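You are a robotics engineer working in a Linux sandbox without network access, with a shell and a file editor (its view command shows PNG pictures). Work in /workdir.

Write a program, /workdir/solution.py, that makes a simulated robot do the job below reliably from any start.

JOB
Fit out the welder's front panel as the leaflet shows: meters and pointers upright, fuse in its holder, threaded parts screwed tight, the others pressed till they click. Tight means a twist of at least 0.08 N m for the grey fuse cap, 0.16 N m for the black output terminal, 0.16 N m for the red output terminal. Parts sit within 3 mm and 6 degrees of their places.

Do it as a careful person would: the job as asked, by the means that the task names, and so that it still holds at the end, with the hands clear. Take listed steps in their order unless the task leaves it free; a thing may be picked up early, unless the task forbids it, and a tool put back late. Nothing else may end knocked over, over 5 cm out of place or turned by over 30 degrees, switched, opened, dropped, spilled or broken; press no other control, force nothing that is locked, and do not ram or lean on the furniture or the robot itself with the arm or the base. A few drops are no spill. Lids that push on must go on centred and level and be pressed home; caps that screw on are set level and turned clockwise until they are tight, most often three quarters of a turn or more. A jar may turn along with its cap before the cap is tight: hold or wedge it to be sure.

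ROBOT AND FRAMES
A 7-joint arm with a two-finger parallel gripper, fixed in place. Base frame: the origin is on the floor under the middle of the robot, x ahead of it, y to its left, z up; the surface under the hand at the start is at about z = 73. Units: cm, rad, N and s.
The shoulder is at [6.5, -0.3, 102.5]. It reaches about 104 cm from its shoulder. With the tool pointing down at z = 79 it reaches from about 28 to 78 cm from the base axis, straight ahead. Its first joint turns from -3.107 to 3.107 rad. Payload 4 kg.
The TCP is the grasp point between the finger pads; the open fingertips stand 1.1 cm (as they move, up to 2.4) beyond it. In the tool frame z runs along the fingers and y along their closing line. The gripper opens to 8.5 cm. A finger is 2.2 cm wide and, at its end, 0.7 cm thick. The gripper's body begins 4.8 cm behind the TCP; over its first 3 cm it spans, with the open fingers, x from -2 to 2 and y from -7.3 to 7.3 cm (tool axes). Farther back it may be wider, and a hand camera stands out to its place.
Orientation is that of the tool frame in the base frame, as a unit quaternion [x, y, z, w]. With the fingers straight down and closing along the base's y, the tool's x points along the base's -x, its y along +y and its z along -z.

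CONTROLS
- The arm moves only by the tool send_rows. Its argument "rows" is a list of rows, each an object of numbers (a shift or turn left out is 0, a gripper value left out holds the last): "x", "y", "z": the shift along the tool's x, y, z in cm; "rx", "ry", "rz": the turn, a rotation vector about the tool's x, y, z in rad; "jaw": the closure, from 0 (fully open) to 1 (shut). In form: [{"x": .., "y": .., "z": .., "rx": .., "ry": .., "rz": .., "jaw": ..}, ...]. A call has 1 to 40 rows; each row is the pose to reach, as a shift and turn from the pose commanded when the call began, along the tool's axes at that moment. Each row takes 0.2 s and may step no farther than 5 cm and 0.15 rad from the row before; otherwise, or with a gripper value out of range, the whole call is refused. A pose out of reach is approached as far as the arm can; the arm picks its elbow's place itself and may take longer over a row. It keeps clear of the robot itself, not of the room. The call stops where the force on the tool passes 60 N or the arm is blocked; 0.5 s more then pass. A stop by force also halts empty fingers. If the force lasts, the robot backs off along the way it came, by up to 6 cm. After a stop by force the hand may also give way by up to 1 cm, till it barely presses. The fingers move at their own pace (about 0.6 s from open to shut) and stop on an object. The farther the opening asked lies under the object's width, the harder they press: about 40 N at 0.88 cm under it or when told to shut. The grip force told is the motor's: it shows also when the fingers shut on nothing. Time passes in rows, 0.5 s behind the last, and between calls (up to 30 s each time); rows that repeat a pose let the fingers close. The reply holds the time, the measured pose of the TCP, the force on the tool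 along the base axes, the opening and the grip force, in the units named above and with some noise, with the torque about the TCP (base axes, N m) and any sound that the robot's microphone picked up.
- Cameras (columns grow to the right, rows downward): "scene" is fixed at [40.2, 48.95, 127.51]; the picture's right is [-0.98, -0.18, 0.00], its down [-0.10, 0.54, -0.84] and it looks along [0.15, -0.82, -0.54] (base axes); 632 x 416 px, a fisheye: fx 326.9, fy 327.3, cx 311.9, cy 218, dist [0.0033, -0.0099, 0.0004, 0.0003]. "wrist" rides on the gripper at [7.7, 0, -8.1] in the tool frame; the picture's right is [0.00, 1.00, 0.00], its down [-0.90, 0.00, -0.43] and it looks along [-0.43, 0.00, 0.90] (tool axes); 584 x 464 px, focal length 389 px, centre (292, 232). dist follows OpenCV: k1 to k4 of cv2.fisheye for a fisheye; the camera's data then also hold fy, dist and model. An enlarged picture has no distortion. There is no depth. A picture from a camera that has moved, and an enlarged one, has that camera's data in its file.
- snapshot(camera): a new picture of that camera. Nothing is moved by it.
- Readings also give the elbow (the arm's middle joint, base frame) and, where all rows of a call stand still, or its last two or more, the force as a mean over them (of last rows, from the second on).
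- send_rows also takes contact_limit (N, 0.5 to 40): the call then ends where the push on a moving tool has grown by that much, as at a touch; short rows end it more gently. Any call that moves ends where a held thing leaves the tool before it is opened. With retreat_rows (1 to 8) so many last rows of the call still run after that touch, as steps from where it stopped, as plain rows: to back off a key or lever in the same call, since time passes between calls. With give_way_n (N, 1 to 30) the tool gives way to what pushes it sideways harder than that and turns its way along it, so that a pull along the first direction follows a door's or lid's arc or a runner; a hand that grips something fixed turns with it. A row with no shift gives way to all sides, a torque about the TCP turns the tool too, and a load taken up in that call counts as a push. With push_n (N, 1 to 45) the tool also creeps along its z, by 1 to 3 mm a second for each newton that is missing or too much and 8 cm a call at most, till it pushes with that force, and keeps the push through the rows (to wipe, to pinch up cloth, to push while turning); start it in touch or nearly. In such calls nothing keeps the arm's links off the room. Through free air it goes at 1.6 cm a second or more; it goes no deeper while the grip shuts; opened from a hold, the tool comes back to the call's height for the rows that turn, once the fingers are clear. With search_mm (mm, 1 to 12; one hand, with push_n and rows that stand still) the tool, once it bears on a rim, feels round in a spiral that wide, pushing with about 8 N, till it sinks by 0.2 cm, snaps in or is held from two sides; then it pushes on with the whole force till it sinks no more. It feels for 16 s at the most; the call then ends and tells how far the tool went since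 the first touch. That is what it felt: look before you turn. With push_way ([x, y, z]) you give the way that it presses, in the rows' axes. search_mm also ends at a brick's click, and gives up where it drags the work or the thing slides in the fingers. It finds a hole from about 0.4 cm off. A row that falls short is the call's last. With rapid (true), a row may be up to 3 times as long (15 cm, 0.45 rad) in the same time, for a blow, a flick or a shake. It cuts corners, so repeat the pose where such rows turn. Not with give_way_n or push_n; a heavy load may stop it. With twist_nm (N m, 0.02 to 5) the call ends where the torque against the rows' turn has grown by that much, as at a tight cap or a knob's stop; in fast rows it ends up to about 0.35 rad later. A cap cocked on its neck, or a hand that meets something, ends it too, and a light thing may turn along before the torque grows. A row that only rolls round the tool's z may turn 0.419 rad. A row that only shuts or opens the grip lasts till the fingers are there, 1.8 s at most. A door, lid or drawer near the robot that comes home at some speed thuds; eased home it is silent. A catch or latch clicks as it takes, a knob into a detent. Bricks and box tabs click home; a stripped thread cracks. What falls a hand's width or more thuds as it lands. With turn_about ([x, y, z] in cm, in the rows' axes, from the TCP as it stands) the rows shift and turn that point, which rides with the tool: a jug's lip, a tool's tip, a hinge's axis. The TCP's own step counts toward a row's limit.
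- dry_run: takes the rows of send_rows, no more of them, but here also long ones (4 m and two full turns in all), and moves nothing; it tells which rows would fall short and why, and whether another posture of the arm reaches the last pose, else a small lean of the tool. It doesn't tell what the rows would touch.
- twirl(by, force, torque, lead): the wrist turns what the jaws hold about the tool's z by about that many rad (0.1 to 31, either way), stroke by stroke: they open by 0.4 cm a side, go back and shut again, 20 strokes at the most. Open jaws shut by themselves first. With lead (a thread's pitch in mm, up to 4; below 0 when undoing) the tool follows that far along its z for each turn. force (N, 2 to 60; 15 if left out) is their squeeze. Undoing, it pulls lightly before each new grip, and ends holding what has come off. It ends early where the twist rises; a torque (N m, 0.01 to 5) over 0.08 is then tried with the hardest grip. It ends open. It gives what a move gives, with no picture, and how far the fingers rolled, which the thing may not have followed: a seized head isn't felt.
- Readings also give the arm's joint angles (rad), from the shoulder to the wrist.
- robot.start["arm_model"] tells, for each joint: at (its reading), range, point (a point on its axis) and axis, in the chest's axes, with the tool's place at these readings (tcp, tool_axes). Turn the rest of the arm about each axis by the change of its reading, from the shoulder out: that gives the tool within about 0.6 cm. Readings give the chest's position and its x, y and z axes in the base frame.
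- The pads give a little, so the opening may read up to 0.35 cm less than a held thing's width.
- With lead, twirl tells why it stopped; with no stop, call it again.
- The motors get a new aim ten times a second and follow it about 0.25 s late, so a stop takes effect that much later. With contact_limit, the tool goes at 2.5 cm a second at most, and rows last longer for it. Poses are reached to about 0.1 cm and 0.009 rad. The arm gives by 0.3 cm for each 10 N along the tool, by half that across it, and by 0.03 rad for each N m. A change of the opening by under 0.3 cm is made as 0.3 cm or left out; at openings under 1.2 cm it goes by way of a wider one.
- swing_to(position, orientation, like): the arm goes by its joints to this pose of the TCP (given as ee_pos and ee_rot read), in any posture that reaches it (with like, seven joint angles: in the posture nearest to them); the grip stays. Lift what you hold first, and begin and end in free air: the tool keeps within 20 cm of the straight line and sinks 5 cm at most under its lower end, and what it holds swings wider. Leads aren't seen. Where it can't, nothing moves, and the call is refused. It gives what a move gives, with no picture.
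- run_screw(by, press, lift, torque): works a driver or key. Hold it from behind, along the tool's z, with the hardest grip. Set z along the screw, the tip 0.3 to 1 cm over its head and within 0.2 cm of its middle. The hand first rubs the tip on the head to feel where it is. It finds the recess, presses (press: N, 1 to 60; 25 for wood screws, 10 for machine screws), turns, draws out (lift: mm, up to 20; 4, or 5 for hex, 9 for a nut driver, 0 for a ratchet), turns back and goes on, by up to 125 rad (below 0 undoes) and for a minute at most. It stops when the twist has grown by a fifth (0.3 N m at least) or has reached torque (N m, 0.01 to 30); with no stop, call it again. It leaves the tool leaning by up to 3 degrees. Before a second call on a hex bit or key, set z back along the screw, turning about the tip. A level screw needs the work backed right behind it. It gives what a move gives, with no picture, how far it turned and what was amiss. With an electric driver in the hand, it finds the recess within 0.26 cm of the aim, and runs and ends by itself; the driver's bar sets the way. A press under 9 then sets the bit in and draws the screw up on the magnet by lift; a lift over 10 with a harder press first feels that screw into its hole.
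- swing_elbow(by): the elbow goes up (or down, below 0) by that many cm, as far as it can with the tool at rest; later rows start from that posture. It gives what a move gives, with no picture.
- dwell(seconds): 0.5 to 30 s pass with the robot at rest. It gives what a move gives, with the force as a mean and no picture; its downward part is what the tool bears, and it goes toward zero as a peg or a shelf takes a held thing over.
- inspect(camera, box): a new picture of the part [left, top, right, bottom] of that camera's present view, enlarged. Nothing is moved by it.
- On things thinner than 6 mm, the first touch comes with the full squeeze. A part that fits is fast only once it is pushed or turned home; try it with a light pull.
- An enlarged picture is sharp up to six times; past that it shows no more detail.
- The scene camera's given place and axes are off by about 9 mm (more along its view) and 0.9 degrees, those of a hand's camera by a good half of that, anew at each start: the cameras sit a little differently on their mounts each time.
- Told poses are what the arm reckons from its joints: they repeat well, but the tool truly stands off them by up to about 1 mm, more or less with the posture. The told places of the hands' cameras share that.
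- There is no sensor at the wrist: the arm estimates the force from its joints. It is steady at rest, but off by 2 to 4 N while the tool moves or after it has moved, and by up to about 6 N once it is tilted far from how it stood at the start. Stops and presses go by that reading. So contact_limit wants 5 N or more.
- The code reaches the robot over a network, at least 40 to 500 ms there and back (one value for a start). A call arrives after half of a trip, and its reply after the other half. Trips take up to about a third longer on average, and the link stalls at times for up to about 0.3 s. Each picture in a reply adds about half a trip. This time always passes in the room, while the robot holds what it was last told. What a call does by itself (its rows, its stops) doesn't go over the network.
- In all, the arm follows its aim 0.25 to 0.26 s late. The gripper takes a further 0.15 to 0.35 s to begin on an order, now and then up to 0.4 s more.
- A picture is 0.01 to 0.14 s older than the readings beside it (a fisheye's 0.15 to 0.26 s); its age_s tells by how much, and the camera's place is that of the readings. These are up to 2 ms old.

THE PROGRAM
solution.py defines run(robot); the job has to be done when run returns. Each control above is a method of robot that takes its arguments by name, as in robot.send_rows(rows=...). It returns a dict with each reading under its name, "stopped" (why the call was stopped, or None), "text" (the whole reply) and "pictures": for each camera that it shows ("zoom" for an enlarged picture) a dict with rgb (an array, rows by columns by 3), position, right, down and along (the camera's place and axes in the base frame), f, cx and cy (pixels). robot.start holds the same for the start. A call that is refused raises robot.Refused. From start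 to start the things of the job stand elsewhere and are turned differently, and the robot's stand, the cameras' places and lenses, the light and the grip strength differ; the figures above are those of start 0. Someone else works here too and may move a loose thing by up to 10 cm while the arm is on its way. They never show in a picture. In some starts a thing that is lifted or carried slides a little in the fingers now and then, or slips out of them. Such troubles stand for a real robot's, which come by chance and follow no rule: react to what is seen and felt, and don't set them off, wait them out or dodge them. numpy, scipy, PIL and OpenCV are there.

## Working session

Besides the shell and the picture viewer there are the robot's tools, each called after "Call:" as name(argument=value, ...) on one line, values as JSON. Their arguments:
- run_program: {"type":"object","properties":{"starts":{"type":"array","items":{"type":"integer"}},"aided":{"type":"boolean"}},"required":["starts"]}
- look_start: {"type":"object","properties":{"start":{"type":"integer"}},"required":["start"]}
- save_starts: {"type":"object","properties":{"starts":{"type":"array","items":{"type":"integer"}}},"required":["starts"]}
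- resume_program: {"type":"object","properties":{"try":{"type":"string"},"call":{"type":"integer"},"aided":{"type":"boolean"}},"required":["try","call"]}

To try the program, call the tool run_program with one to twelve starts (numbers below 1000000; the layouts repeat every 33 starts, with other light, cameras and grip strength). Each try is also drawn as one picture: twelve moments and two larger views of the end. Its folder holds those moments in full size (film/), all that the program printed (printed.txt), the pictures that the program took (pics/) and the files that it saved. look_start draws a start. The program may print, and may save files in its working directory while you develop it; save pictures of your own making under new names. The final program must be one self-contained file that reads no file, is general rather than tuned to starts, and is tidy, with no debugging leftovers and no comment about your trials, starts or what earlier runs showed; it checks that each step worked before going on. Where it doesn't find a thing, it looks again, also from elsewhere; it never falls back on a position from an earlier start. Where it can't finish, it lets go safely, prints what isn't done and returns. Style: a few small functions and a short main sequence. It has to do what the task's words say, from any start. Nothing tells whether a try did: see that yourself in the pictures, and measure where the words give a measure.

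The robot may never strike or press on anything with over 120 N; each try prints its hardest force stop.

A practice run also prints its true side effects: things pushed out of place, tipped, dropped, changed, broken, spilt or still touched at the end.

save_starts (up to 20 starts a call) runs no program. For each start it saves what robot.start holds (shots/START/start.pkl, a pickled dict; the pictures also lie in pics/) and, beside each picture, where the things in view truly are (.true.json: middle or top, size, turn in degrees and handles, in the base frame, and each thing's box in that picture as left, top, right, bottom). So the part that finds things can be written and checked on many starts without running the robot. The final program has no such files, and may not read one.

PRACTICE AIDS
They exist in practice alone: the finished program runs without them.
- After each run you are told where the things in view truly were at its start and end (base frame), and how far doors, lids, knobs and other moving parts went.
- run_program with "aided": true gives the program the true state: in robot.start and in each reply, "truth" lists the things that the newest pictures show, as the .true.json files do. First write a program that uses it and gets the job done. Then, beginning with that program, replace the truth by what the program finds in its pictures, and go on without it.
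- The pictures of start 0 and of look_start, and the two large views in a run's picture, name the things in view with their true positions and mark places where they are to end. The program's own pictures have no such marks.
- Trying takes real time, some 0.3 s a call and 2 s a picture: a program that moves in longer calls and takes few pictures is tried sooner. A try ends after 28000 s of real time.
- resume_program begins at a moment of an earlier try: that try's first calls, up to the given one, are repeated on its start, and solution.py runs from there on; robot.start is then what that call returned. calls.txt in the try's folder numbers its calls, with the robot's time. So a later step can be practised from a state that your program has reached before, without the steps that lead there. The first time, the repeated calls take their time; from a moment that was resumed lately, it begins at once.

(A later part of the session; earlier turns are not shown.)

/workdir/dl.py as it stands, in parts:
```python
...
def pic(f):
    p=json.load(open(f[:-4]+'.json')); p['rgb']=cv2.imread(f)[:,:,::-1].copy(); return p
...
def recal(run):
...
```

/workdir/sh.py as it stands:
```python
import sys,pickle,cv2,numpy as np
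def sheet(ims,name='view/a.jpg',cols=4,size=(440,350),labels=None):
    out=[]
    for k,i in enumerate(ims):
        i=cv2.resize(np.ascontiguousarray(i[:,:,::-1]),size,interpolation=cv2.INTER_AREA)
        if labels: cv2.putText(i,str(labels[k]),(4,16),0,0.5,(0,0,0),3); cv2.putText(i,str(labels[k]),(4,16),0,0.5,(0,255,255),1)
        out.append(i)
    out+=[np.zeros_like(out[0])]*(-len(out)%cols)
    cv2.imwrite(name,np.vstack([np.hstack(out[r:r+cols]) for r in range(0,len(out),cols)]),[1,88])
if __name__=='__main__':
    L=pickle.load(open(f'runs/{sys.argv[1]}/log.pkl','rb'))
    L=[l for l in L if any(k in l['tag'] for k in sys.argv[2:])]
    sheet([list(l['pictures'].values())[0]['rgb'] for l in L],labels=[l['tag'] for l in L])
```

```bash
cd /workdir && cat src/d_panel.py src/e_parts.py
```

```text
# ---------------------------------------------------------------- the panel

BENCH_Z, PANEL_RISE = 73.0, 4.0
# The white print on the panel: middle of the ink (x to the right, y up) and half its size.
WORDS = [(0.02, 12.66, 5.05, 0.4), (-4.57, 2.665, 1.15, 0.25), (-0.06, 2.675, 0.75, 0.25),
         (4.5, 2.66, 1.15, 0.25), (-6.8, -2.985, 1.95, 0.25), (-0.04, -3.665, 1.55, 0.25),
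         (6.76, -2.96, 1.95, 0.25), (-6.43, -8.045, 1.1, 0.25), (0.0, -8.325, 0.9, 0.25),
         (6.32, -8.125, 1.35, 0.25), (-1.925, -10.71, 0.45, 0.2), (1.875, -11.0, 0.5, 0.5)]
TICKS = [(x + r * np.sin(a), -1.2 + r * np.cos(a), 0.15, 0.15)
         for x, r in ((-6.8, 1.672), (0.0, 2.365), (6.8, 1.672)) for a in np.arange(-120, 121, 30) * DEG]
MARKS = np.array(WORDS + TICKS)


def spot_panel(view, z, yaws):
    """The panel's rough pose in a picture, from the pattern of its print."""
    cells = grid(9, 13.5, 0.25)
    pattern = sum((np.abs(cells[..., :2] - m[:2]) <= m[2:]).all(-1) * (1.0 if m[2] > 0.2 else 0.5) for m in MARKS)
    pattern = cv2.GaussianBlur(pattern.astype(np.float32), (0, 0), 0.8)
    ink = cv2.morphologyEx(view.rgb.min(2), cv2.MORPH_TOPHAT, np.ones((9, 9), np.uint8))
    ink = cv2.GaussianBlur(np.sqrt(ink, dtype=np.float32), (0, 0), 1.0)
    middle, area = view.on_level(view.centre, z), grid(42, 42, 0.25)
    best = (0.0, None)
    for yaw in yaws:
        points = apply(frame(middle, yaw), area)
        seen = sample(ink, view.project(points))
        seen[::2, ::2] += 0.5
        _, score, _, (x, y) = cv2.minMaxLoc(cv2.matchTemplate(seen, pattern, cv2.TM_CCOEFF_NORMED))
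        if score > best[0]:
            best = (score, frame(points[y + pattern.shape[0] // 2, x + pattern.shape[1] // 2], yaw))
    return best[1]


def read_marks(view, panel):
    """The marks that show clearly near where they are expected: their panel points and pixels."""
    grey, points, pixels = view.rgb.mean(2, dtype=np.float32), [], []
    for x, y, half_x, half_y in MARKS:
        cells = grid(half_x + 0.28, half_y + 0.28, 0.03) + [x, y, 0]
        places = view.project(apply(panel, cells))
        patch = sample(grey, places)
        rim = np.r_[patch[0], patch[-1], patch[:, 0], patch[:, -1]]
        patch, rim = patch - np.median(rim), rim - np.median(rim)
        if view.inside(places).all() and patch.max() > max(20, 3 * np.percentile(np.abs(rim), 97)):
            ink = np.clip(patch - 0.2 * patch.max(), 0, None)
            points.append([x, y, 0])
            pixels.append(view.project(apply(panel, np.tensordot(ink, cells, 2) / ink.sum())))
    return np.reshape(points, (-1, 3)), np.reshape(pixels, (-1, 2))


def match_panel(view, panel):
    """The panel's pose fitted to its marks in one picture, with those marks; None if too few agree."""
    for _ in range(3):
        points, pixels = read_marks(view, panel)
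        if len(points) < 10:
            return None
        fit, good = cv2.estimateAffinePartial2D(points[:, :2].copy(), view.on_level(pixels, panel[2, 3])[:, :2].copy(),
                                                ransacReprojThreshold=0.15)
        panel, good = frame([*fit[:, 2], panel[2, 3]], heading(fit[:, 0])), good.ravel() > 0
    return (panel, points[good], pixels[good]) if good.sum() >= max(10, 0.7 * len(good)) else None


def find_panel(view, yaws):
    rough = spot_panel(view, BENCH_Z + PANEL_RISE, yaws)
    return None if rough is None else match_panel(view, rough)


def calibrate(sightings):
    """The camera's mounting error and the panel's pose that explain all sightings together."""
    first = sightings[0][1]

    def misses(x):
        panel = nudged(first, np.r_[x[7:10], 0, 0, x[10]])
        seen = [(View(view.picture, x[:7]).project(apply(panel, points)) - pixels).ravel()
                for view, _, points, pixels in sightings]
        return np.concatenate(seen + [x[:7] / [1, 1, 1, 0.02, 0.02, 0.02, 0.001], x[9:10] / 0.05])

    x = least_squares(misses, np.zeros(11), loss="soft_l1", f_scale=0.5, x_scale="jac").x
    return x[:7], nudged(first, np.r_[x[7:10], 0, 0, x[10]])


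# ---------------------------------------------------------------- the parts

def drum(colour, r, low, high=None, top=None):
    """A round piece about the z axis; without a height it is a disc."""
    turns = np.arange(24) * 15 * DEG
    ring = np.column_stack([np.cos(turns), np.sin(turns), 0 * turns])
    return colour, np.vstack([ring * r + low * UP, ring * (top or r) + (high or low) * UP])


def block(colour, xs, ys, zs):
    return colour, np.array([(x, y, z) for z in zs for x in xs for y in ys], float)


def slab(colour, width, depth, *zs):
    return block(colour, (-width / 2, width / 2), (-depth / 2, depth / 2), zs)


@dataclass(eq=False)
class Kind:
    name: str
    pieces: list            # convex pieces from the foot up, each a colour and its corners
    hold: float             # height over the foot at which the pads take it
    entry: float = 0.0      # height of the foot over the panel as it meets its place
    seat: float = 0.0       # and when it is home
    period: float = 0.0     # the turn after which it fits again; 0 where any turn will do
    square: bool = False
    push: float = 25.0
    tight: float = 0.0      # the twist that a threaded part needs, in N m

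    def __post_init__(self):
        self.corners = np.vstack([corners for _, corners in self.pieces])
        self.middle = self.corners[:, 2].max() / 2 * UP


def terminal(colour):
    pieces = [drum("brass", 1.15, 0, 1.6), drum(colour, 1.9, 1.6, 3.2), drum("brass", 0.88, 3.2)]
    return Kind(f"{colour} output terminal", pieces, 2.5, seat=-1.6, push=8, tight=0.16)


def light(colour):
    pieces = [drum("black", 0.8, 0, 1.2), drum("metal", 1.1, 1.2, 1.55), drum(colour, 1.0, 1.55, 2.45),
              drum(colour, 1.0, 2.45, 2.8, 0.7)]
    return Kind(f"{colour} pilot light", pieces, 2.15, seat=-1.2)


def knob(colour, r):
    pieces = [drum("black", r, 0, 1.4), drum(colour, r - 0.05, 1.4, 1.95),
              block("white", (-0.135, 0.135), (0.13 * r, 0.89 * r), [1.96])]
    return Kind(f"{colour} knob", pieces, 1.15, entry=1.5, seat=0.2, period=2 * np.pi)


def dial(width, height):
    bar = (-height / 2, -0.34 * height)
    return [slab("white", width, height, 3.0), block("black", (-width / 2, width / 2), bar, [3.0])]


FUSE = Kind("fuse", [drum("metal", 0.5, 0, 0.85), drum("ivory", 0.48, 0.85, 2.95), drum("metal", 0.5, 2.95, 3.8)],
            3.35, entry=0.8, seat=-1.6, push=8)
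CAP = Kind("grey fuse cap", [drum("grey", 1.25, 0, 2.6)], 1.65, entry=2.2, push=8, tight=0.08)
AMMETER = Kind("square ammeter", [slab("black", 4.6, 3.8, 0, 1.8), slab("black", 5.6, 4.8, 1.8, 3.0)] + dial(4.8, 4.0),
               2.7, seat=-1.8, period=2 * np.pi, square=True)
VOLTMETER = Kind("round voltmeter", [drum("black", 2.1, 0, 1.8), drum("silver", 2.6, 1.8, 3.0)] + dial(3.6, 3.0),
                 2.7, seat=-1.8, period=2 * np.pi)
RECEPTACLE = Kind("remote receptacle", [drum("metal", 1.0, 0, 1.3), drum("metal", 1.4, 1.3, 2.6),
                                        drum("black", 0.95, 2.6)], 2.25, seat=-1.3)
ROCKER = Kind("mains rocker", [slab("black", 2.6, 1.9, 0, 1.6), slab("black", 3.25, 2.55, 1.6, 2.4),
                               ("red", slab("red", 2.5, 1.8, 2.4, 2.75)[1] + np.outer([0, 0, 0, 0, 1, 1, -1, -1], 0.25 * UP))],
              2.45, seat=-1.6, period=2 * np.pi, square=True)
SMALL_KNOB = knob("blue", 1.2)
STAND = Kind("fuse stand", [slab("brown", 3.9, 3.9, 0, 0.4), drum("brown", 1.1, 0.4, 1.6)], 1.0, square=True)
# The leaflet's steps in their order: what goes where on the panel.
STEPS = [(FUSE, 0, -6.4), (CAP, 0, -6.4), (terminal("black"), -5, -11.1), (terminal("red"), 5, -11.1),
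         (AMMETER, -4.6, 9.2), (VOLTMETER, 4.6, 9.2),
         (light("green"), -4.6, 4.4), (light("yellow"), 0, 4.4), (light("red"), 4.6, 4.4),
         (RECEPTACLE, 6.4, -6.2), (ROCKER, -6.4, -6.2),
         (SMALL_KNOB, -6.8, -1.2), (knob("orange", 1.9), 0, -1.2), (SMALL_KNOB, 6.8, -1.2)]
# The panel with its shafts and fuse holder, and the fixture that it is clamped in.
FIXTURE = ([slab("", 23.6, 29.6, -4, -3.2)[1], slab("", 22.5, 28, -4, 0)[1], drum("", 0.85, 0, 0.8)[1] + [0, -6.4, 0]]
           + [drum("", 0.6, 0, 1.5)[1] + [x, -1.2, 0] for x in (-6.8, 0, 6.8)]
           + [slab("", 1.8, 2, 0, 1)[1] + [x, y, 0] for x in (-10.4, 10.4) for y in (-12.2, 4.9)])
# The leaflet's easel, in slices from the foot of its face to its back.
EASEL = [block("", (-21, 21), (y, 19.3), (0, min(2 * y + 2, 26.5)))[1] for y in range(14)]


@dataclass(eq=False)
class Part:
    kind: Kind
    place: tuple = None
    pose: np.ndarray = None
    last: np.ndarray = None             # where it was when it went out of sight
    failed: list = field(default_factory=list)
    fitted: bool = False

    @property
    def centre(self):
        return apply(self.pose, self.kind.middle)


def lean(pose):
    """The angle between a part's axis and the vertical."""
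    return np.arccos(np.clip(pose[2, 2], -1, 1))


def resting(kind, pose, level):
    """The pose, raised or lowered till the part stands on that level."""
    return frame((level - apply(pose, kind.corners)[:, 2].min()) * UP) @ pose
```

```bash
cd /workdir && cat src/f_plan.py src/g_see.py src/h_bench.py
```

```text
# ---------------------------------------------------------------- room for the hand

CELL = 0.2
MAP_CORNER, MAP_SHAPE = np.array([-20.0, -110.0]), (1100, 700)
MARGINS = (0.2, 0.4, 0.8, 1.6)
CROWDING = (np.inf, 4.0, 0.8, 0.25, 0.0)     # the cost of keeping none, one, ... all of the margins
CARRY_RISE = 7.2                             # a carried foot over the bench: clear of a full panel
PAD_DEPTH = 0.65
BACK_OFF = 8.0
TILT_RANGE = (-40 * DEG, 63 * DEG)


def cells(points):
    return np.clip(np.rint((points[..., :2] - MAP_CORNER) / CELL).astype(np.int32), 0, np.array(MAP_SHAPE[::-1]) - 1)


def disc(r):
    return cv2.getStructuringElement(cv2.MORPH_ELLIPSE, (2 * round(r) + 1,) * 2)


def hand_boxes(gap):
    """The hand as boxes in the tool frame, the fingers first."""
    tip, y = tip_length(gap), gap / 2
    finger = [((-1.1, 1.1), (y, y + 0.7), (tip - 1.2, tip)), ((-1.1, 1.1), (y, y + 1.1), (tip - 3.7, tip - 1.2)),
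              ((-1.5, 1.5), (y, y + 2.2), (tip - 5, tip - 3.7)), ((-2, 2), (y, y + 3.1), (-7.8, tip - 5))]
    body = [((-2, 2), (-5, 5), (-7.8, -4.8)), ((-6, 4), (-5.5, 5.5), (-14, -7.8)),
            ((6.3, 10.2), (-1.8, 1.8), (-11.5, -7.4)), ((4, 8.5), (-4.6, 4.6), (-17, -14)),
            ((-4.6, 4.6), (-4.6, 4.6), (-35, -14))]
    return finger + [(xs, (-ys[1], -ys[0]), zs) for xs, ys, zs in finger] + body


@lru_cache(maxsize=None)
def hand_points(gap):
    points = []
    for box in hand_boxes(gap):
        spacing = 0.55 if box[2][1] > -1 else 1.0 if box[2][1] > -5 else 2.5
        axes = [np.linspace(a, b, int(np.ceil((b - a) / spacing)) + 1) for a, b in box]
        inner = np.stack(np.meshgrid(*axes), -1).reshape(-1, 3)
        points.append(inner[np.isclose(inner[:, :, None], np.array(box)).any((1, 2))])
    return np.vstack(points)


def hand_at(pose, gap):
    return apply(tool_frame(pose), hand_points(round(gap, 1)))


class Relief:
    """A map of how high things stand, widened by each of the margins."""

    def __init__(self, solids):
        heights = np.full(MAP_SHAPE, BENCH_Z, np.float32)
        for corners in sorted(solids, key=lambda c: c[:, 2].max()):
            cv2.fillConvexPoly(heights, cv2.convexHull(cells(corners)), corners[:, 2].max() + 0.1)
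        self.layers = np.stack([cv2.dilate(heights, disc(margin / CELL)) for margin in MARGINS])

    def crowding(self, points):
        x, y = cells(points).T
        return CROWDING[(self.layers[:, y, x] < points[:, 2]).all(1).sum()]


def in_reach(pose):
    """Whether the arm gets there with its elbow up and its wrist within range."""
    along = tool_frame(pose)[:3, 2]
    wrist = pose[:3] - HAND * along - SHOULDER
    span = np.linalg.norm(wrist)
    if not 27 < span < 72.7 or radius(pose) < 24 or abs(pose[3] - bearing(pose)) > 160 * DEG:
        return False
    rise = np.arcsin(wrist[2] / span) - np.arccos((FOREARM ** 2 + span ** 2 - UPPER_ARM ** 2) / (2 * FOREARM * span))
    return np.r_[np.cos(rise) * unit(wrist[:2]), np.sin(rise)] @ along > np.cos(1.95)


def strain(pose):
    """A small cost for postures far from the arm's natural one."""
    turn = abs(pose[3] - bearing(pose))
    return 0.08 * turn + 0.6 * abs(pose[4]) * (1 + turn * (pose[4] > 0.7) * 2)


def backed_off(pose, distance=BACK_OFF):
    return np.r_[pose[:3] - distance * tool_frame(pose)[:3, 2], pose[3:]]


def raised(pose, height):
    return pose + np.r_[height * UP, 0, 0]


def stance_cost(relief, pose, gaps):
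    """The cost of going to the pose along the fingers and working the jaws between these gaps."""
    if not (in_reach(pose) and in_reach(backed_off(pose, 5))):
        return np.inf
    points = [hand_at(pose, gap) for gap in gaps] + [hand_at(backed_off(pose, d), max(gaps)) for d in (2, 5)]
    return relief.crowding(np.vstack(points)) + strain(pose)


def holding(hold, target):
    """The tool pose that brings a part, held so, to the target pose."""
    tool = target @ inverse(hold)
    return tool_pose(tool[:3, 3], heading(tool[:3, 1]) + np.pi / 2, np.arctan2(tool[2, 0], -tool[2, 2]))


def cheapest(options, further_cost):
    """Of (cost, option) pairs, the option whose cost and further cost are least, with that sum."""
    best = (np.inf, None)
    for cost, option in sorted(options, key=lambda pair: pair[0]):
        if cost >= best[0]:
            break
        best = min(best, (cost + further_cost(option), option), key=lambda pair: pair[0])
    return best


# ---------------------------------------------------------------- grips and ways

@dataclass
class Grip:
    pose: np.ndarray
    width: float
    gap: float
    end_tilt: float = None      # the tilt at which the part is set down again; None if it goes to its place


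def grip_pose(part, yaw, tilt, shift):
    """Where the tool takes the part from that side, and how wide the part is there."""
    across = np.array([-np.sin(yaw), np.cos(yaw), 0])
    spread = apply(part.pose, part.kind.corners) @ across
    point = apply(part.pose, part.kind.hold * UP)
    point += across * ((spread.max() + spread.min()) / 2 - point @ across) + shift * np.cross(across, UP)
    depth = PAD_DEPTH if tilt == 0 and lean(part.pose) < 0.3 else 1.0
    pose = backed_off(tool_pose(point, yaw, tilt), tip_length(np.ptp(spread)) - depth)
    lowest = point[2] - depth * np.cos(tilt) - 1.1 * abs(np.sin(tilt))
    floor = apply(part.pose, part.kind.corners)[:, 2].min()
    return raised(pose, max(floor + 0.17 - lowest, 0)), np.ptp(spread)


def grip_options(part, now):
    """Every grip on the part, with what it costs in care and in further handling."""
    kind, axis = part.kind, part.pose[:3, 2]
    on_end = abs(axis[2]) > 0.9
    standing = on_end and axis[2] > 0
    first = heading(part.pose[:3, 0] if on_end else axis)
    for turn in np.arange(24) * 15 * DEG:
        yaw = first + turn
        askew = abs(wrap(turn, np.pi / 2)) if kind.square or not on_end else 0.0
        pitch = np.arctan2(axis[:2] @ [np.cos(yaw), np.sin(yaw)], axis[2])
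        in_line = askew < 0.01 and (on_end or abs(np.sin(turn)) < 0.01)
        for tilt, shift in product(np.array([0, -18, -30, -36, 20, 35, 48, 60]) * DEG, (0, -0.5, 0.5)):
            pose, width = grip_pose(part, yaw, tilt, shift)
            left = 1 if standing else 3 if on_end else 2
            ends = [(3 * left, tilt)]
            if standing and in_line and tilt == 0:
                ends.append((0, None))
            if in_line and not standing:
                swings = (np.pi / 2, -np.pi / 2) if on_end else (pitch,)
                ends += [(3 * left - 3 + 0.6 * abs(tilt + s), tilt + s) for s in swings if TILT_RANGE[0] < tilt + s < TILT_RANGE[1]]
            cost = 4 * askew + 1.5 * abs(shift) + 0.1 * abs(pose[3] - now[3])
            for (handling, end_tilt), (risk, spare) in product(ends, ((0, 1.6), (1, 0.7))):
                if width + spare <= WIDEST:
                    yield cost + handling + risk, Grip(pose, width, width + spare, end_tilt)


def fitting_targets(part, panel):
    """The poses in which the part would be home."""
    turns = np.arange(0, 2 * np.pi - 0.01, part.kind.period or 15 * DEG)
    return [panel @ frame((*part.place, part.kind.seat), turn) for turn in turns]


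def choose_fitting(relief, panel, part, hold, width, now):
    """The cost and the target pose for fitting the part, held so, with the most room for the hand."""
    options = [(0.1 * abs(holding(hold, t)[3] - now[3]), t) for t in fitting_targets(part, panel)]
    return cheapest(options, lambda target: stance_cost(relief, holding(hold, target), (width, width + 0.8)))


def choose_grip(relief, panel, part, now, failed):
    """The best grip on the part that is unlike those that failed."""
    def further_cost(grip):
        cost = stance_cost(relief, grip.pose, (grip.width, grip.gap))
        cost += sum(4 for pose in failed if np.linalg.norm((pose - grip.pose) * [1, 1, 1, 3, 3]) < 1.2)
        if grip.end_tilt is None and cost < np.inf and part.kind.period:
            hold = inverse(tool_frame(grip.pose)) @ part.pose
            cost += choose_fitting(relief, panel, part, hold, grip.width, grip.pose)[0]
        return cost

    return cheapest(grip_options(part, now), further_cost)[1]


def choose_rest(relief, spots, kind, hold, width, tilt, now):
    """The tool pose at which the part, held so, is best set down on one of the free spots."""
    options = []
    for spot, turn in product(spots, np.arange(-120, 121, 30) * DEG):
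        held = tool_frame([0, 0, 0, bearing(spot) + turn, tilt]) @ hold
        target = resting(kind, frame(spot - apply(held, kind.middle)) @ held, BENCH_Z)
        pose, outward = holding(hold, target), target[:2, 2] @ unit(spot[:2] - SHOULDER[:2])
        cost = 0.04 * np.linalg.norm(spot[:2] - now[:2]) + 0.03 * abs(radius(spot) - 52) + outward + 1
        options.append((cost, pose))
    return cheapest(options, lambda pose: stance_cost(relief, pose, (width, min(width + 1.6, WIDEST))))[1]


def choose_way(relief, start, goal, points):
    """Waypoints on which the arm can take these points (in the tool frame) clear of everything."""
    def further_cost(way):
        poses = np.vstack([between(a, b, 2.5) for a, b in zip([start] + way, way)])[:-1]
        if not all(radius(pose) > 22 and np.linalg.norm(pose[:3] - HAND * tool_frame(pose)[:3, 2] - SHOULDER) < 73
                   for pose in poses):
            return np.inf
        return relief.crowding(np.vstack([apply(tool_frame(pose), points) for pose in poses])) if len(poses) else 0

    def inward(pose, r, z):
        return np.r_[SHOULDER[:2] + r * unit(pose[:2] - SHOULDER[:2]), z, pose[3:]]

    ways = [[goal]]
    for z in max(start[2], goal[2]) + np.array([0, 5, 12, 24]):
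        ways.append([inward(start, radius(start), z), inward(goal, radius(goal), z), goal])
        for r in (60, 50, 42):
            ends = [inward(pose, min(r, max(radius(pose), 42)), z) for pose in (start, goal)]
            ways.append([ends[0], inward((ends[0] + ends[1]) / 2, r, z), ends[1], goal])
            ways.append([inward(start, radius(start), z)] + ways[-1][:3] + [inward(goal, radius(goal), z), goal])
    options = [(0.02 * np.linalg.norm(np.diff([start] + way, axis=0)[:, :3], axis=1).sum() + 0.01 * len(way), way)
               for way in ways]
    return cheapest(options, further_cost)[1]


# ---------------------------------------------------------------- seeing the parts

def green(rgb):
    r, g, b = np.moveaxis(rgb.astype(np.float32), -1, 0)
    return (g > 1.2 * r + 5) & (g > 1.1 * b + 5)


def fill(image, pixels, value):
    cv2.fillConvexPoly(image, cv2.convexHull(np.rint(np.clip(pixels, -4000, 4000) * 16).astype(np.int32)), value, shift=4)


def drawing_order(view, kind, pose):
    """The kind's pieces by number, each before those that may hide it."""
    eye = pose[:3, 2] @ (view.eye - pose[:3, 3])
    return np.argsort([-max(c[:, 2].min() - eye, eye - c[:, 2].max()) for _, c in kind.pieces], kind="stable")


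def hand_mask(view):
    mask = np.zeros(view.rgb.shape[:2], np.uint8)
    for box in hand_boxes(view.picture["gap"])[:8]:
        fill(mask, view.project(apply(view.tool, block("", *box)[1])), 1)
    return mask


# ---------------------------------------------------------------- what is known of the bench

class Bench:
    """The panel, the leaflet, the parts and the free surface, as last seen."""

    def __init__(self, panel, views):
        self.panel = panel
        self.easel = find_easel(views, panel)
        self.parts = [Part(kind, place) for kind, *place in STEPS]
        self.things = self.parts + [Part(STAND)]
        self.bare = np.zeros(MAP_SHAPE, np.uint8)
        for view in views:
            self.update(view)

    def fixed(self):
        return [apply(self.panel, c) for c in FIXTURE] + [apply(self.easel, c) for c in EASEL]

    def solids(self, but=None):
        things = [thing for thing in self.things if thing is not but and thing.pose is not None]
        return self.fixed() + [apply(thing.pose, c) for thing in things for _, c in thing.kind.pieces]

    def relief(self, but=None):
        return Relief(self.solids(but))

    def spots(self, but):
        """Places on the bench with plenty of bare surface round them."""
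        bare = cv2.morphologyEx(self.bare, cv2.MORPH_CLOSE, disc(3 / CELL))
        bare[self.relief(but).layers[0] > BENCH_Z] = 0
        room = cv2.distanceTransform(bare, cv2.DIST_L2, 5) * CELL
        points = apply(frame(self.panel[:3, 3] - PANEL_RISE * UP), grid(50, 60, 2.5).reshape(-1, 3))
        points = points[[38 < radius(point) < 64 for point in points]]
        room = room[tuple(cells(points).T[::-1])]
        return points[room >= min(6.5, room.max() - 0.5)]

    def note_bare(self, view):
        rows, columns = np.indices(MAP_SHAPE)
        points = np.dstack([columns * CELL + MAP_CORNER[0], rows * CELL + MAP_CORNER[1], np.full(MAP_SHAPE, BENCH_Z)])
        self.bare |= sample(green(view.rgb).astype(np.uint8), view.project(points))

    def update(self, view):
        self.note_bare(view)
```

```bash
cd /workdir && cat src/i_work.py src/j_main.py dev/*.py dl.py
```

```text
# ---------------------------------------------------------------- handling

class Setback(Exception):
    """A step did not work and has to be begun again."""


def check_hold(arm):
    """Makes sure that the part is still between the fingers."""
    if arm.reply["stopped"]:
        arm.set_gap(0)
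    if arm.gap < arm.width - 0.6:
        part, arm.part = arm.part, None
        part.pose, part.last = None, arm.pose[:3]
        raise Setback("it slipped out of the fingers")


def go(arm, *goals, **options):
    arrived = arm.move(*goals, **options)
    if arm.part:
        check_hold(arm)
    return arrived


def travel(arm, bench, goal):
    """Takes the hand, open or with its part, to the goal by a clear way."""
    points = hand_points(round(arm.gap, 1) if arm.part else WIDEST)
    if arm.part:
        points = np.vstack([points, apply(arm.hold, arm.part.kind.corners)])
    way = choose_way(bench.relief(arm.part), arm.pose, goal, points)
    if way is None or not go(arm, *way, gap=None if arm.part else WIDEST):
        raise Setback("the hand did not get through")


def lift(arm):
    """Raises the held part to the height at which it is carried."""
    low = apply(arm.tool @ arm.hold, arm.part.kind.corners)[:, 2].min()
    go(arm, raised(arm.pose, max(BENCH_Z + CARRY_RISE - low, 0.1)), step=2.5)


def let_go(arm, spare=0.8):
    """Opens the jaws a little and draws them back along the fingers."""
    arm.set_gap(arm.gap + spare)
    if arm.part:
        arm.part.pose, arm.part = arm.tool @ arm.hold, None
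    arm.move(backed_off(arm.pose, max([d for d in (5, 6.5, BACK_OFF) if in_reach(backed_off(arm.pose, d))] or [5])))


def search(arm, bench, part):
    """Looks over the bench, first round the place where the part was last known."""
    near = [] if part.last is None else [part.last + offset for offset in ([0, 0, 0], [0, 15, 0], [0, -15, 0])]
    for distance, turn in ((36, 0), (44, 1.2), (30, -1.2)):
        for target in near + survey_targets(bench.panel):
            try:
                travel(arm, bench, lookout(target, distance, turn))
            except Setback:
                continue
            bench.update(arm.look())
            if part.pose is not None:
                return
    raise LookupError(f"the {part.kind.name} is nowhere to be seen")


def aim_at(arm, bench, part):
    """Brings the hand over the part, till a fresh look confirms the grip."""
    looked = False
    for _ in range(7):
        if part.pose is None:
            search(arm, bench, part)
            looked = False
        grip = choose_grip(bench.relief(part), bench.panel, part, arm.pose, part.failed)
        if grip is None:
            raise Setback("there is no room for the fingers")
        hover = backed_off(grip.pose, BACK_OFF if in_reach(backed_off(grip.pose)) else 5)
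        if looked and np.linalg.norm((hover - arm.pose) * [1, 1, 1, 4, 20]) < 2.5:
            return grip, hover
        travel(arm, bench, hover)
        bench.update(arm.look())
        looked = True
    raise Setback("it does not stay in view")


def take(arm, bench, part):
    """Picks the part up and returns the grip."""
    grip, hover = aim_at(arm, bench, part)
    arm.move(hover, backed_off(grip.pose, 5), gap=grip.gap)
    arm.move(grip.pose, contact_limit=7)
    if np.linalg.norm(arm.pose[:3] - grip.pose[:3]) > 0.4:
        part.failed.append(grip.pose)
        raise Setback("the fingers met something")
    arm.set_gap(0)
    if abs(arm.gap - grip.width) > (0.6 if grip.end_tilt is None else 0.4 * grip.width):
        part.failed.append(grip.pose)
        raise Setback("the jaws did not close on it")
    arm.part, arm.width, arm.end_tilt = part, arm.gap, grip.end_tilt or 0.0
    arm.hold = inverse(arm.tool) @ part.pose
    arm.hold[1, 3] -= apply(arm.hold, part.kind.hold * UP)[1]
    lift(arm)
    return grip


def set_down(arm, bench):
    """Sets the held part down on a free spot, upright if the grip allows it."""
    part = arm.part
    for looked in (False, True):
        if looked:
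            arm.hold = see_held(arm.look(), part.kind, arm.hold)
        tilt, upright = arm.end_tilt, np.arctan2(arm.hold[0, 2], -arm.hold[2, 2])
        if abs(arm.hold[1, 2]) < 0.3 and abs(upright - tilt) < 0.8:
            tilt = np.clip(upright, *TILT_RANGE)
        pose = choose_rest(bench.relief(part), bench.spots(part), part.kind, arm.hold, arm.width, tilt, arm.pose)
        if pose is None:
            raise Setback("there is no free spot for it")
        travel(arm, bench, raised(pose, 4))
    go(arm, raised(pose, 1.2))
    go(arm, raised(pose, -0.1), step=0.3, contact_limit=5)
    let_go(arm, 1.6)


# ---------------------------------------------------------------- fitting

def line_up(arm, bench):
    """Holds the part over its place, allowing for how it sits in the fingers; returns its target."""
    part = arm.part
    for looked in (False, True):
        if looked:
            arm.hold = see_held(arm.look(), part.kind, arm.hold)
        target = choose_fitting(bench.relief(part), bench.panel, part, arm.hold, arm.width, arm.pose)[1]
        if target is None or abs(holding(arm.hold, target)[4]) > 6 * DEG:
            raise Setback("it sits badly in the fingers")
        travel(arm, bench, raised(holding(arm.hold, target), CARRY_RISE - PANEL_RISE - part.kind.seat))
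    return target


def is_fast(arm):
    """Tries the held part with a light pull."""
    start = arm.pose
    arm.move(raised(start, 0.4), step=0.06, contact_limit=6)
    return arm.reply["stopped"] is not None and arm.pose[2] - start[2] < 0.2


def insert(arm, bench):
    """Brings the held part into its place: home, or onto the start of its thread."""
    part, kind = arm.part, arm.part.kind
    for search_mm in (3, 5, 5):
        target = line_up(arm, bench)
        home = holding(arm.hold, target)
        go(arm, raised(home, kind.entry - kind.seat + 0.3), contact_limit=7)
        clicked = arm.press(kind.push, search_mm)
        check_hold(arm)
        short = arm.pose[2] - home[2]
        if short < (0.9 if kind.tight else 0.3) and (kind.push < 20 or clicked or is_fast(arm)):
            return target
        lift(arm)
    raise Setback("it does not go in")


def screw_tight(arm, target, kind):
    """Turns the part that stands on its thread till it is tight."""
    axis = apply(arm.tool @ arm.hold, kind.hold * UP)
    arm.set_gap(arm.width + 0.8)
    arm.part = None
    arm.move(tool_pose(axis + (tip_length(arm.width) - PAD_DEPTH) * UP, arm.pose[3]))
    for _ in range(3):
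        text = arm.note(arm.robot.twirl(by=22, force=20, torque=2 * kind.tight, lead=2))["text"]
        if "twist at the wrist rose" in text:
            return
    raise Setback("it does not get tight")


def fit(arm, bench, part):
    """Fits one part; one that lies badly goes by way of a free spot on the bench."""
    grip = take(arm, bench, part)
    if grip.end_tilt is not None:
        set_down(arm, bench)
        return
    target = insert(arm, bench)
    if part.kind.tight:
        screw_tight(arm, target, part.kind)
    let_go(arm, 0.8 if arm.part else 0)
    part.pose, part.fitted = target, True
    bench.update(arm.look())


def recover(arm, bench):
    """Gets the hand empty and clear, in its natural posture."""
    if arm.part:
        try:
            lift(arm)
            set_down(arm, bench)
        except Setback:
            if arm.part:
                arm.move(raised(arm.pose, BENCH_Z - arm.pose[2]), contact_limit=5)
    if arm.part or arm.pose[2] < BENCH_Z + 10:
        let_go(arm, 1.0)
    if abs(arm.reply["joint angles"][4]) > 2 or abs(arm.reply["joint angles"][2]) > 1.6:
        arm.move(raised(arm.pose, 20))
        arm.swing(lookout(bench.panel[:3, 3], 42))


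# ---------------------------------------------------------------- the job

def around(way, r, z=BENCH_Z):
    return np.r_[SHOULDER[:2] + r * np.array([np.cos(way), np.sin(way)]), z]


def lookout(target, distance, turn=0.0):
    """A pose within reach from which the camera looks down on the target, or out to it."""
    way = bearing(target)
    target = around(way, np.clip(radius(target), 42, 92))
    poses = [viewpoint(target, distance + extra, way + turn * (extra == 0), CAMERA_LEAN + extra * 0.06) for extra in range(9)]
    return next(filter(in_reach, poses), poses[-1])


def survey_targets(panel):
    """Points whose surroundings cover the bench round the panel."""
    spread = ((-0.75, 48), (-0.5, 76), (0.0, 70), (0.5, 76), (0.75, 48), (0.0, 44))
    return [around(bearing(panel[:3, 3]) + turn, r) for turn, r in spread]


def first_sight(arm):
    """Looks out from above till the panel shows."""
    arm.move(np.r_[arm.pose[:2], 110, arm.pose[3:]], gap=WIDEST)
    ways = [np.clip(bearing(arm.pose), -0.5, 0.5), 0.0, 0.7, -0.7, 1.4, -1.4]
    arm.swing(lookout(around(ways[0], 54), 46))
    for r, way in product((54, 68, 42), ways):
        arm.move(lookout(around(way, r), 46))
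        found = find_panel(arm.look(), way + np.arange(-170, -10, 2) * DEG)
        if found:
            return found[0]
    raise LookupError("the panel is nowhere to be seen")


def survey(arm):
    """Finds the panel, corrects the camera on it and takes stock of the bench."""
    panel = first_sight(arm)
    way, middle = bearing(panel[:3, 3]), apply(panel, [0, -1, 0])
    close = [viewpoint(middle, distance, way + turn * DEG, tilt * DEG)
             for turn, tilt, distance in ((-100, 0, 34), (0, 0, 30), (0, 25.5, 28), (100, 15, 32))]
    views = []
    for pose in [lookout(target, 43) for target in survey_targets(panel)] + close:
        arm.move(pose)
        arm.robot.dwell(seconds=0.5)
        views.append(arm.look())
    yaws = heading(panel[:3, 0]) + np.array([-2, 0, 2]) * DEG
    sightings = [(view, *found) for view in views for found in [find_panel(view, yaws)] if found]
    arm.camera_error, panel = calibrate(sightings)
    return Bench(panel, [View(view.picture, arm.camera_error) for view in views])


def run(robot):
    arm = Arm(robot)
    bench = survey(arm)
    for part in bench.parts:
        for _ in range(8):
            try:
                fit(arm, bench, part)
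            except Setback as setback:
                print(f"{part.kind.name}: {setback}")
                recover(arm, bench)
            if part.fitted:
                break
        else:
            break
    print("not done:", [part.kind.name for part in bench.parts if not part.fitted])


import pickle, time, traceback, sys
class Logged:
    def __init__(s, robot):
        s.robot, s.start, s.Refused, s.calls = robot, robot.start, robot.Refused, []
        s.calls.append(('start', {}, {k: v for k, v in robot.start.items() if k != 'pictures'}, ''))
    def __getattr__(s, name):
        def call(**kw):
            f = sys._getframe(1); where = []; part = ''
            while f and f.f_code.co_name != 'run':
                where.append(f.f_code.co_name)
                if f.f_code.co_name == 'fit': part = f.f_locals['part'].kind.name
                f = f.f_back
            tag = part + '|' + '<'.join(w for w in where if w not in ('follow', 'move', 'go', 'fit'))
            try:
                r = getattr(s.robot, name)(**kw)
            except s.Refused as e:
                s.calls.append((name, kw, {'refused': str(e)}, tag)); raise
            for p in (r.get('pictures') or {}).values(): p['call'] = len(s.calls)
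            s.calls.append((name, kw, {k: v for k, v in r.items() if k != 'pictures'}, tag))
            return r
        return call
NOTE = []
def _noting(name, what):
    f = globals()[name]
    def g(*a, **k):
        r = f(*a, **k); NOTE.append((name, len(ROBOT.calls) - 1, what(r, *a))); return r
    globals()[name] = g
_noting('calibrate', lambda r, s: (r, len(s)))
_noting('find_easel', lambda r, *a: r)
_noting('see_held', lambda r, v, kind, hold: (kind.name, hold, r))
_noting('choose_grip', lambda r, relief, panel, part, *a: (part.kind.name, part.pose, r and vars(r)))
_update0 = Bench.update
def _upd(self, view, *a):
    r = _update0(self, view, *a); NOTE.append(('update', view.picture['call'], [(t.kind.name, t.pose, t.fitted) for t in self.things])); return r
Bench.update = _upd
_print = print
def print(*a): _print(f'[{len(ROBOT.calls) - 1}]', *a)
_run = run
def run(robot):
    global ROBOT
    ROBOT = Logged(robot); t = time.time(); c = time.process_time()
    try:
        _run(ROBOT)
    except Exception:
        print(traceback.format_exc())
    pickle.dump((ROBOT.calls, NOTE), open('calls.pkl', 'wb'))
    print('real', round(time.time() - t), 'cpu', round(time.process_time() - c))


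TRUE_NAME = {'panel fuse': 'fuse', 'large orange knob': 'orange knob', 'small blue knob': 'blue knob', 'red mains rocker': 'mains rocker'}
KINDS = {k.name: k for k in [s[0] for s in STEPS] + [STAND]}
def true_pose(t):
    k = KINDS[TRUE_NAME.get(t['name'], t['name'])]
    p = frame((0, 0, 0), t['yaw'] * DEG, t['tilt'] * DEG if t['tilt'] > 45 else 0)
    p[:3, 3] = np.array(t['centre']) - p[:3, :3] @ k.middle
    return k, p
def true_things(truth):
    return [true_pose(t) for t in truth if TRUE_NAME.get(t['name'], t['name']) in KINDS]


def _truth(view):
    return ROBOT.calls[view.picture['call']][2].get('truth', [])
def find_easel(views, panel):
    l = [t for c in ROBOT.calls for t in c[2].get('truth', []) if t['name'] == 'panel leaflet'][-1]
    return frame([*l['centre'][:2], 73], l['yaw'] * DEG) @ frame([0, -9.65, 0])
def _update(self, view):
    self.note_bare(view)
    seen = [(k, p) for k, p in true_things(_truth(view))]
    for th in sorted(self.things, key=lambda t: (not t.fitted, t.pose is None)):
        c = [i for i, (k, p) in enumerate(seen) if k is th.kind]
        if th.pose is not None and th.kind is SMALL_KNOB:
            other = [o for o in self.things if o.kind is th.kind and o is not th and o.pose is not None]
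            c = [i for i in c if all(np.linalg.norm(seen[i][1][:3, 3] - o.pose[:3, 3]) > 1 for o in other)]
            c.sort(key=lambda i: np.linalg.norm(seen[i][1][:3, 3] - th.pose[:3, 3]))
        if c:
            p = seen.pop(c[0])[1]
            if not th.fitted: th.pose = resting(th.kind, p, 73) if apply(p, th.kind.corners)[:, 2].min() < 73.4 else p
        elif th.pose is not None and not th.fitted and view.inside(view.project(th.centre), 60):
            th.last, th.pose = th.centre, None
Bench.update = _update
def see_held(view, kind, hold):
    tool = view.picture['tool']
    c = [p for k, p in true_things(_truth(view)) if k is kind and np.linalg.norm(p[:3, 3] - tool[:3, 3]) < 7]
    if not c or lean(tool @ hold) > 0.3: return hold
    new = inverse(tool) @ c[0]; new[1, 3] = hold[1, 3]
    return new


def run(robot):
    arm = Arm(robot)
    arm.move(np.r_[arm.pose[:2], 110, arm.pose[3:]], gap=WIDEST)
    first = np.clip(bearing(arm.pose), -0.5, 0.5)
    for k, way in enumerate([first, 0.0, 0.7, -0.7, 1.4, -1.4]):
        pose = viewpoint(np.r_[SHOULDER[:2] + 54 * np.array([np.cos(way), np.sin(way)]), 77], 42, way)
        arm.swing(pose) if k == 0 else arm.move(pose)
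        found = find_panel(arm.look(), way + np.arange(-170, -10, 2) * DEG)
        if found: break
    panel = found[0]; sight = []; up = heading(panel[:3, 1]); print('found at', k)
    for turn, tilt, dist in ((0, 25.5, 28), (-100, 0, 34), (0, 0, 30), (100, 15, 32)):
        arm.move(viewpoint(apply(panel, [0, -1, 0]), dist, bearing(panel[:3, 3]) + turn * DEG, tilt * DEG)); robot.dwell(seconds=0.5)
        v = arm.look(); f = find_panel(v, heading(panel[:3, 0]) + np.array([-2, 0, 2]) * DEG)
        if f: sight.append((v, *f))
    arm.camera_error, panel = calibrate(sight)
    print(len(sight), arm.camera_error.round(4), panel[:3, 3].round(2), heading(panel[:3, 0]) / DEG)
    NOTE.append((arm.camera_error, panel))
    for u, v in ((-30, -10), (-30, 16), (0, 12), (24, 10), (24, -10), (0, -14)):
        t = apply(panel, [u, v, -4]); way = bearing(t)
        t[:2] = SHOULDER[:2] + np.clip(radius(t), 42, 74) * np.array([np.cos(way), np.sin(way)])
        print(arm.move(viewpoint(t, 42, way)), arm.reply['joint angles']); arm.look()
import pickle,time,json,glob,sys,os
from sh import sheet
exec(''.join(open(f).read() for f in sorted(glob.glob('src/*_*.py'))+['dev/names.py']))
def load(run):
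    calls,note=pickle.load(open(f'runs/{run}/calls.pkl','rb')); return calls,note
def shots(run,calls):
    "call index -> picture file"
    fs=sorted([x for x in glob.glob(f'runs/{run}/pics/*.png') if not os.path.basename(x).startswith('000_')],key=lambda f:int(os.path.basename(f).split('_')[0]))
    ns=[n for n,c in enumerate(calls) if c[0] in('snapshot','inspect')]
    return dict(zip(ns,fs[-len(ns):]))
def pic(f):
    p=json.load(open(f[:-4]+'.json')); p['rgb']=cv2.imread(f)[:,:,::-1].copy(); return p
def tool_of(r):
    T=frame(r['ee_pos']); T[:3,:3]=Rotation.from_quat(r['ee_rot']).as_matrix(); return T
def view_of(run,calls,S,k,err):
    p=pic(S[k]); j=k
    while 'ee_pos' not in calls[j][2]: j-=1
    r=calls[j][2]; t=json.load(open(f'runs/{run}/pics/000_wrist.json')); C=frame(t['position']); C[:3,:3]=Rotation.from_matrix(np.column_stack([t['right'],t['down'],t['along']])).as_matrix()
    return View({**p,'tool':tool_of(r),'mount':inverse(tool_of(calls[0][2]))@C,'gap':r['finger_gap'],'call':k},err)
def recal(run):
    "calls, note, shots, camera error, panel (recomputed, cached)"
    calls,note=load(run); S=shots(run,calls); f=f'runs/{run}/cal.pkl'
    if not os.path.exists(f):
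        panel=note[0][1] if run<'012' else [m[2] for m in note if m[0]=='calibrate'][0][0][1]
        V=[view_of(run,calls,S,k,np.zeros(7)) for k in list(S)[1:] if run<'012' or 'survey' in calls[k][3]]
        sg=[(v,*f) for v in V for f in [find_panel(v,heading(panel[:3,0])+np.array([-2,0,2])*DEG)] if f]
        pickle.dump(calibrate(sg),open(f,'wb'))
    return (calls,note,S,*pickle.load(open(f,'rb')))
```

```bash
cd /workdir; cat sh.py t5.py; ls runs; ls runs/013_start11 | head; ls runs/013_start11/pics | wc -l
```

```text
import sys,pickle,cv2,numpy as np
def sheet(ims,name='view/a.jpg',cols=4,size=(440,350),labels=None):
    out=[]
    for k,i in enumerate(ims):
        i=cv2.resize(np.ascontiguousarray(i[:,:,::-1]),size,interpolation=cv2.INTER_AREA)
        if labels: cv2.putText(i,str(labels[k]),(4,16),0,0.5,(0,0,0),3); cv2.putText(i,str(labels[k]),(4,16),0,0.5,(0,255,255),1)
        out.append(i)
    out+=[np.zeros_like(out[0])]*(-len(out)%cols)
    cv2.imwrite(name,np.vstack([np.hstack(out[r:r+cols]) for r in range(0,len(out),cols)]),[1,88])
if __name__=='__main__':
    L=pickle.load(open(f'runs/{sys.argv[1]}/log.pkl','rb'))
    L=[l for l in L if any(k in l['tag'] for k in sys.argv[2:])]
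    sheet([list(l['pictures'].values())[0]['rgb'] for l in L],labels=[l['tag'] for l in L])
from dl import *
L=pickle.load(open('runs/007_start1/log.pkl','rb')); fix=np.load('fix1.npy')[:7]
def oldview(p):
    C=frame(p['position']); C[:3,:3]=Rotation.from_matrix(np.column_stack([p['right'],p['down'],p['along']])).as_matrix()
    return View({**p,'tool':C,'mount':np.eye(4),'gap':8.5},fix)
T=json.load(open('shots/1/pics/000_scene.true.json'))['things']
if __name__=='__main__':
  print([l['tag'] for l in L][:8], L[0].keys())
002_start1
004_start1
005_start1
006_start1
007_start1
008_start1
009_start1
010_start1
011_start0
011_start11
011_start17
011_start22
011_start3
011_start7
012_start0
012_start7
013_start11
013_start22
013_start29
013_start3
cal.pkl
calls.pkl
calls.txt
film
film.png
pics
printed.txt
solution.py
154
```

```bash
cd /workdir && cat > t6.py <<'E'
from dl import *
run=sys.argv[1]
calls,note,S,err,panel=recal(run)
ks=[k for k in S if any(w in calls[k][3] for w in sys.argv[2].split(','))]
ks=ks[int(sys.argv[3]):int(sys.argv[4])]
sheet([pic(S[k])['rgb'] for k in ks],labels=[f'{k} {calls[k][3][:40]}' for k in ks],cols=4,size=(480,381))
E
python t6.py 013_start11 survey 0 12
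```

```text
(no output)
```

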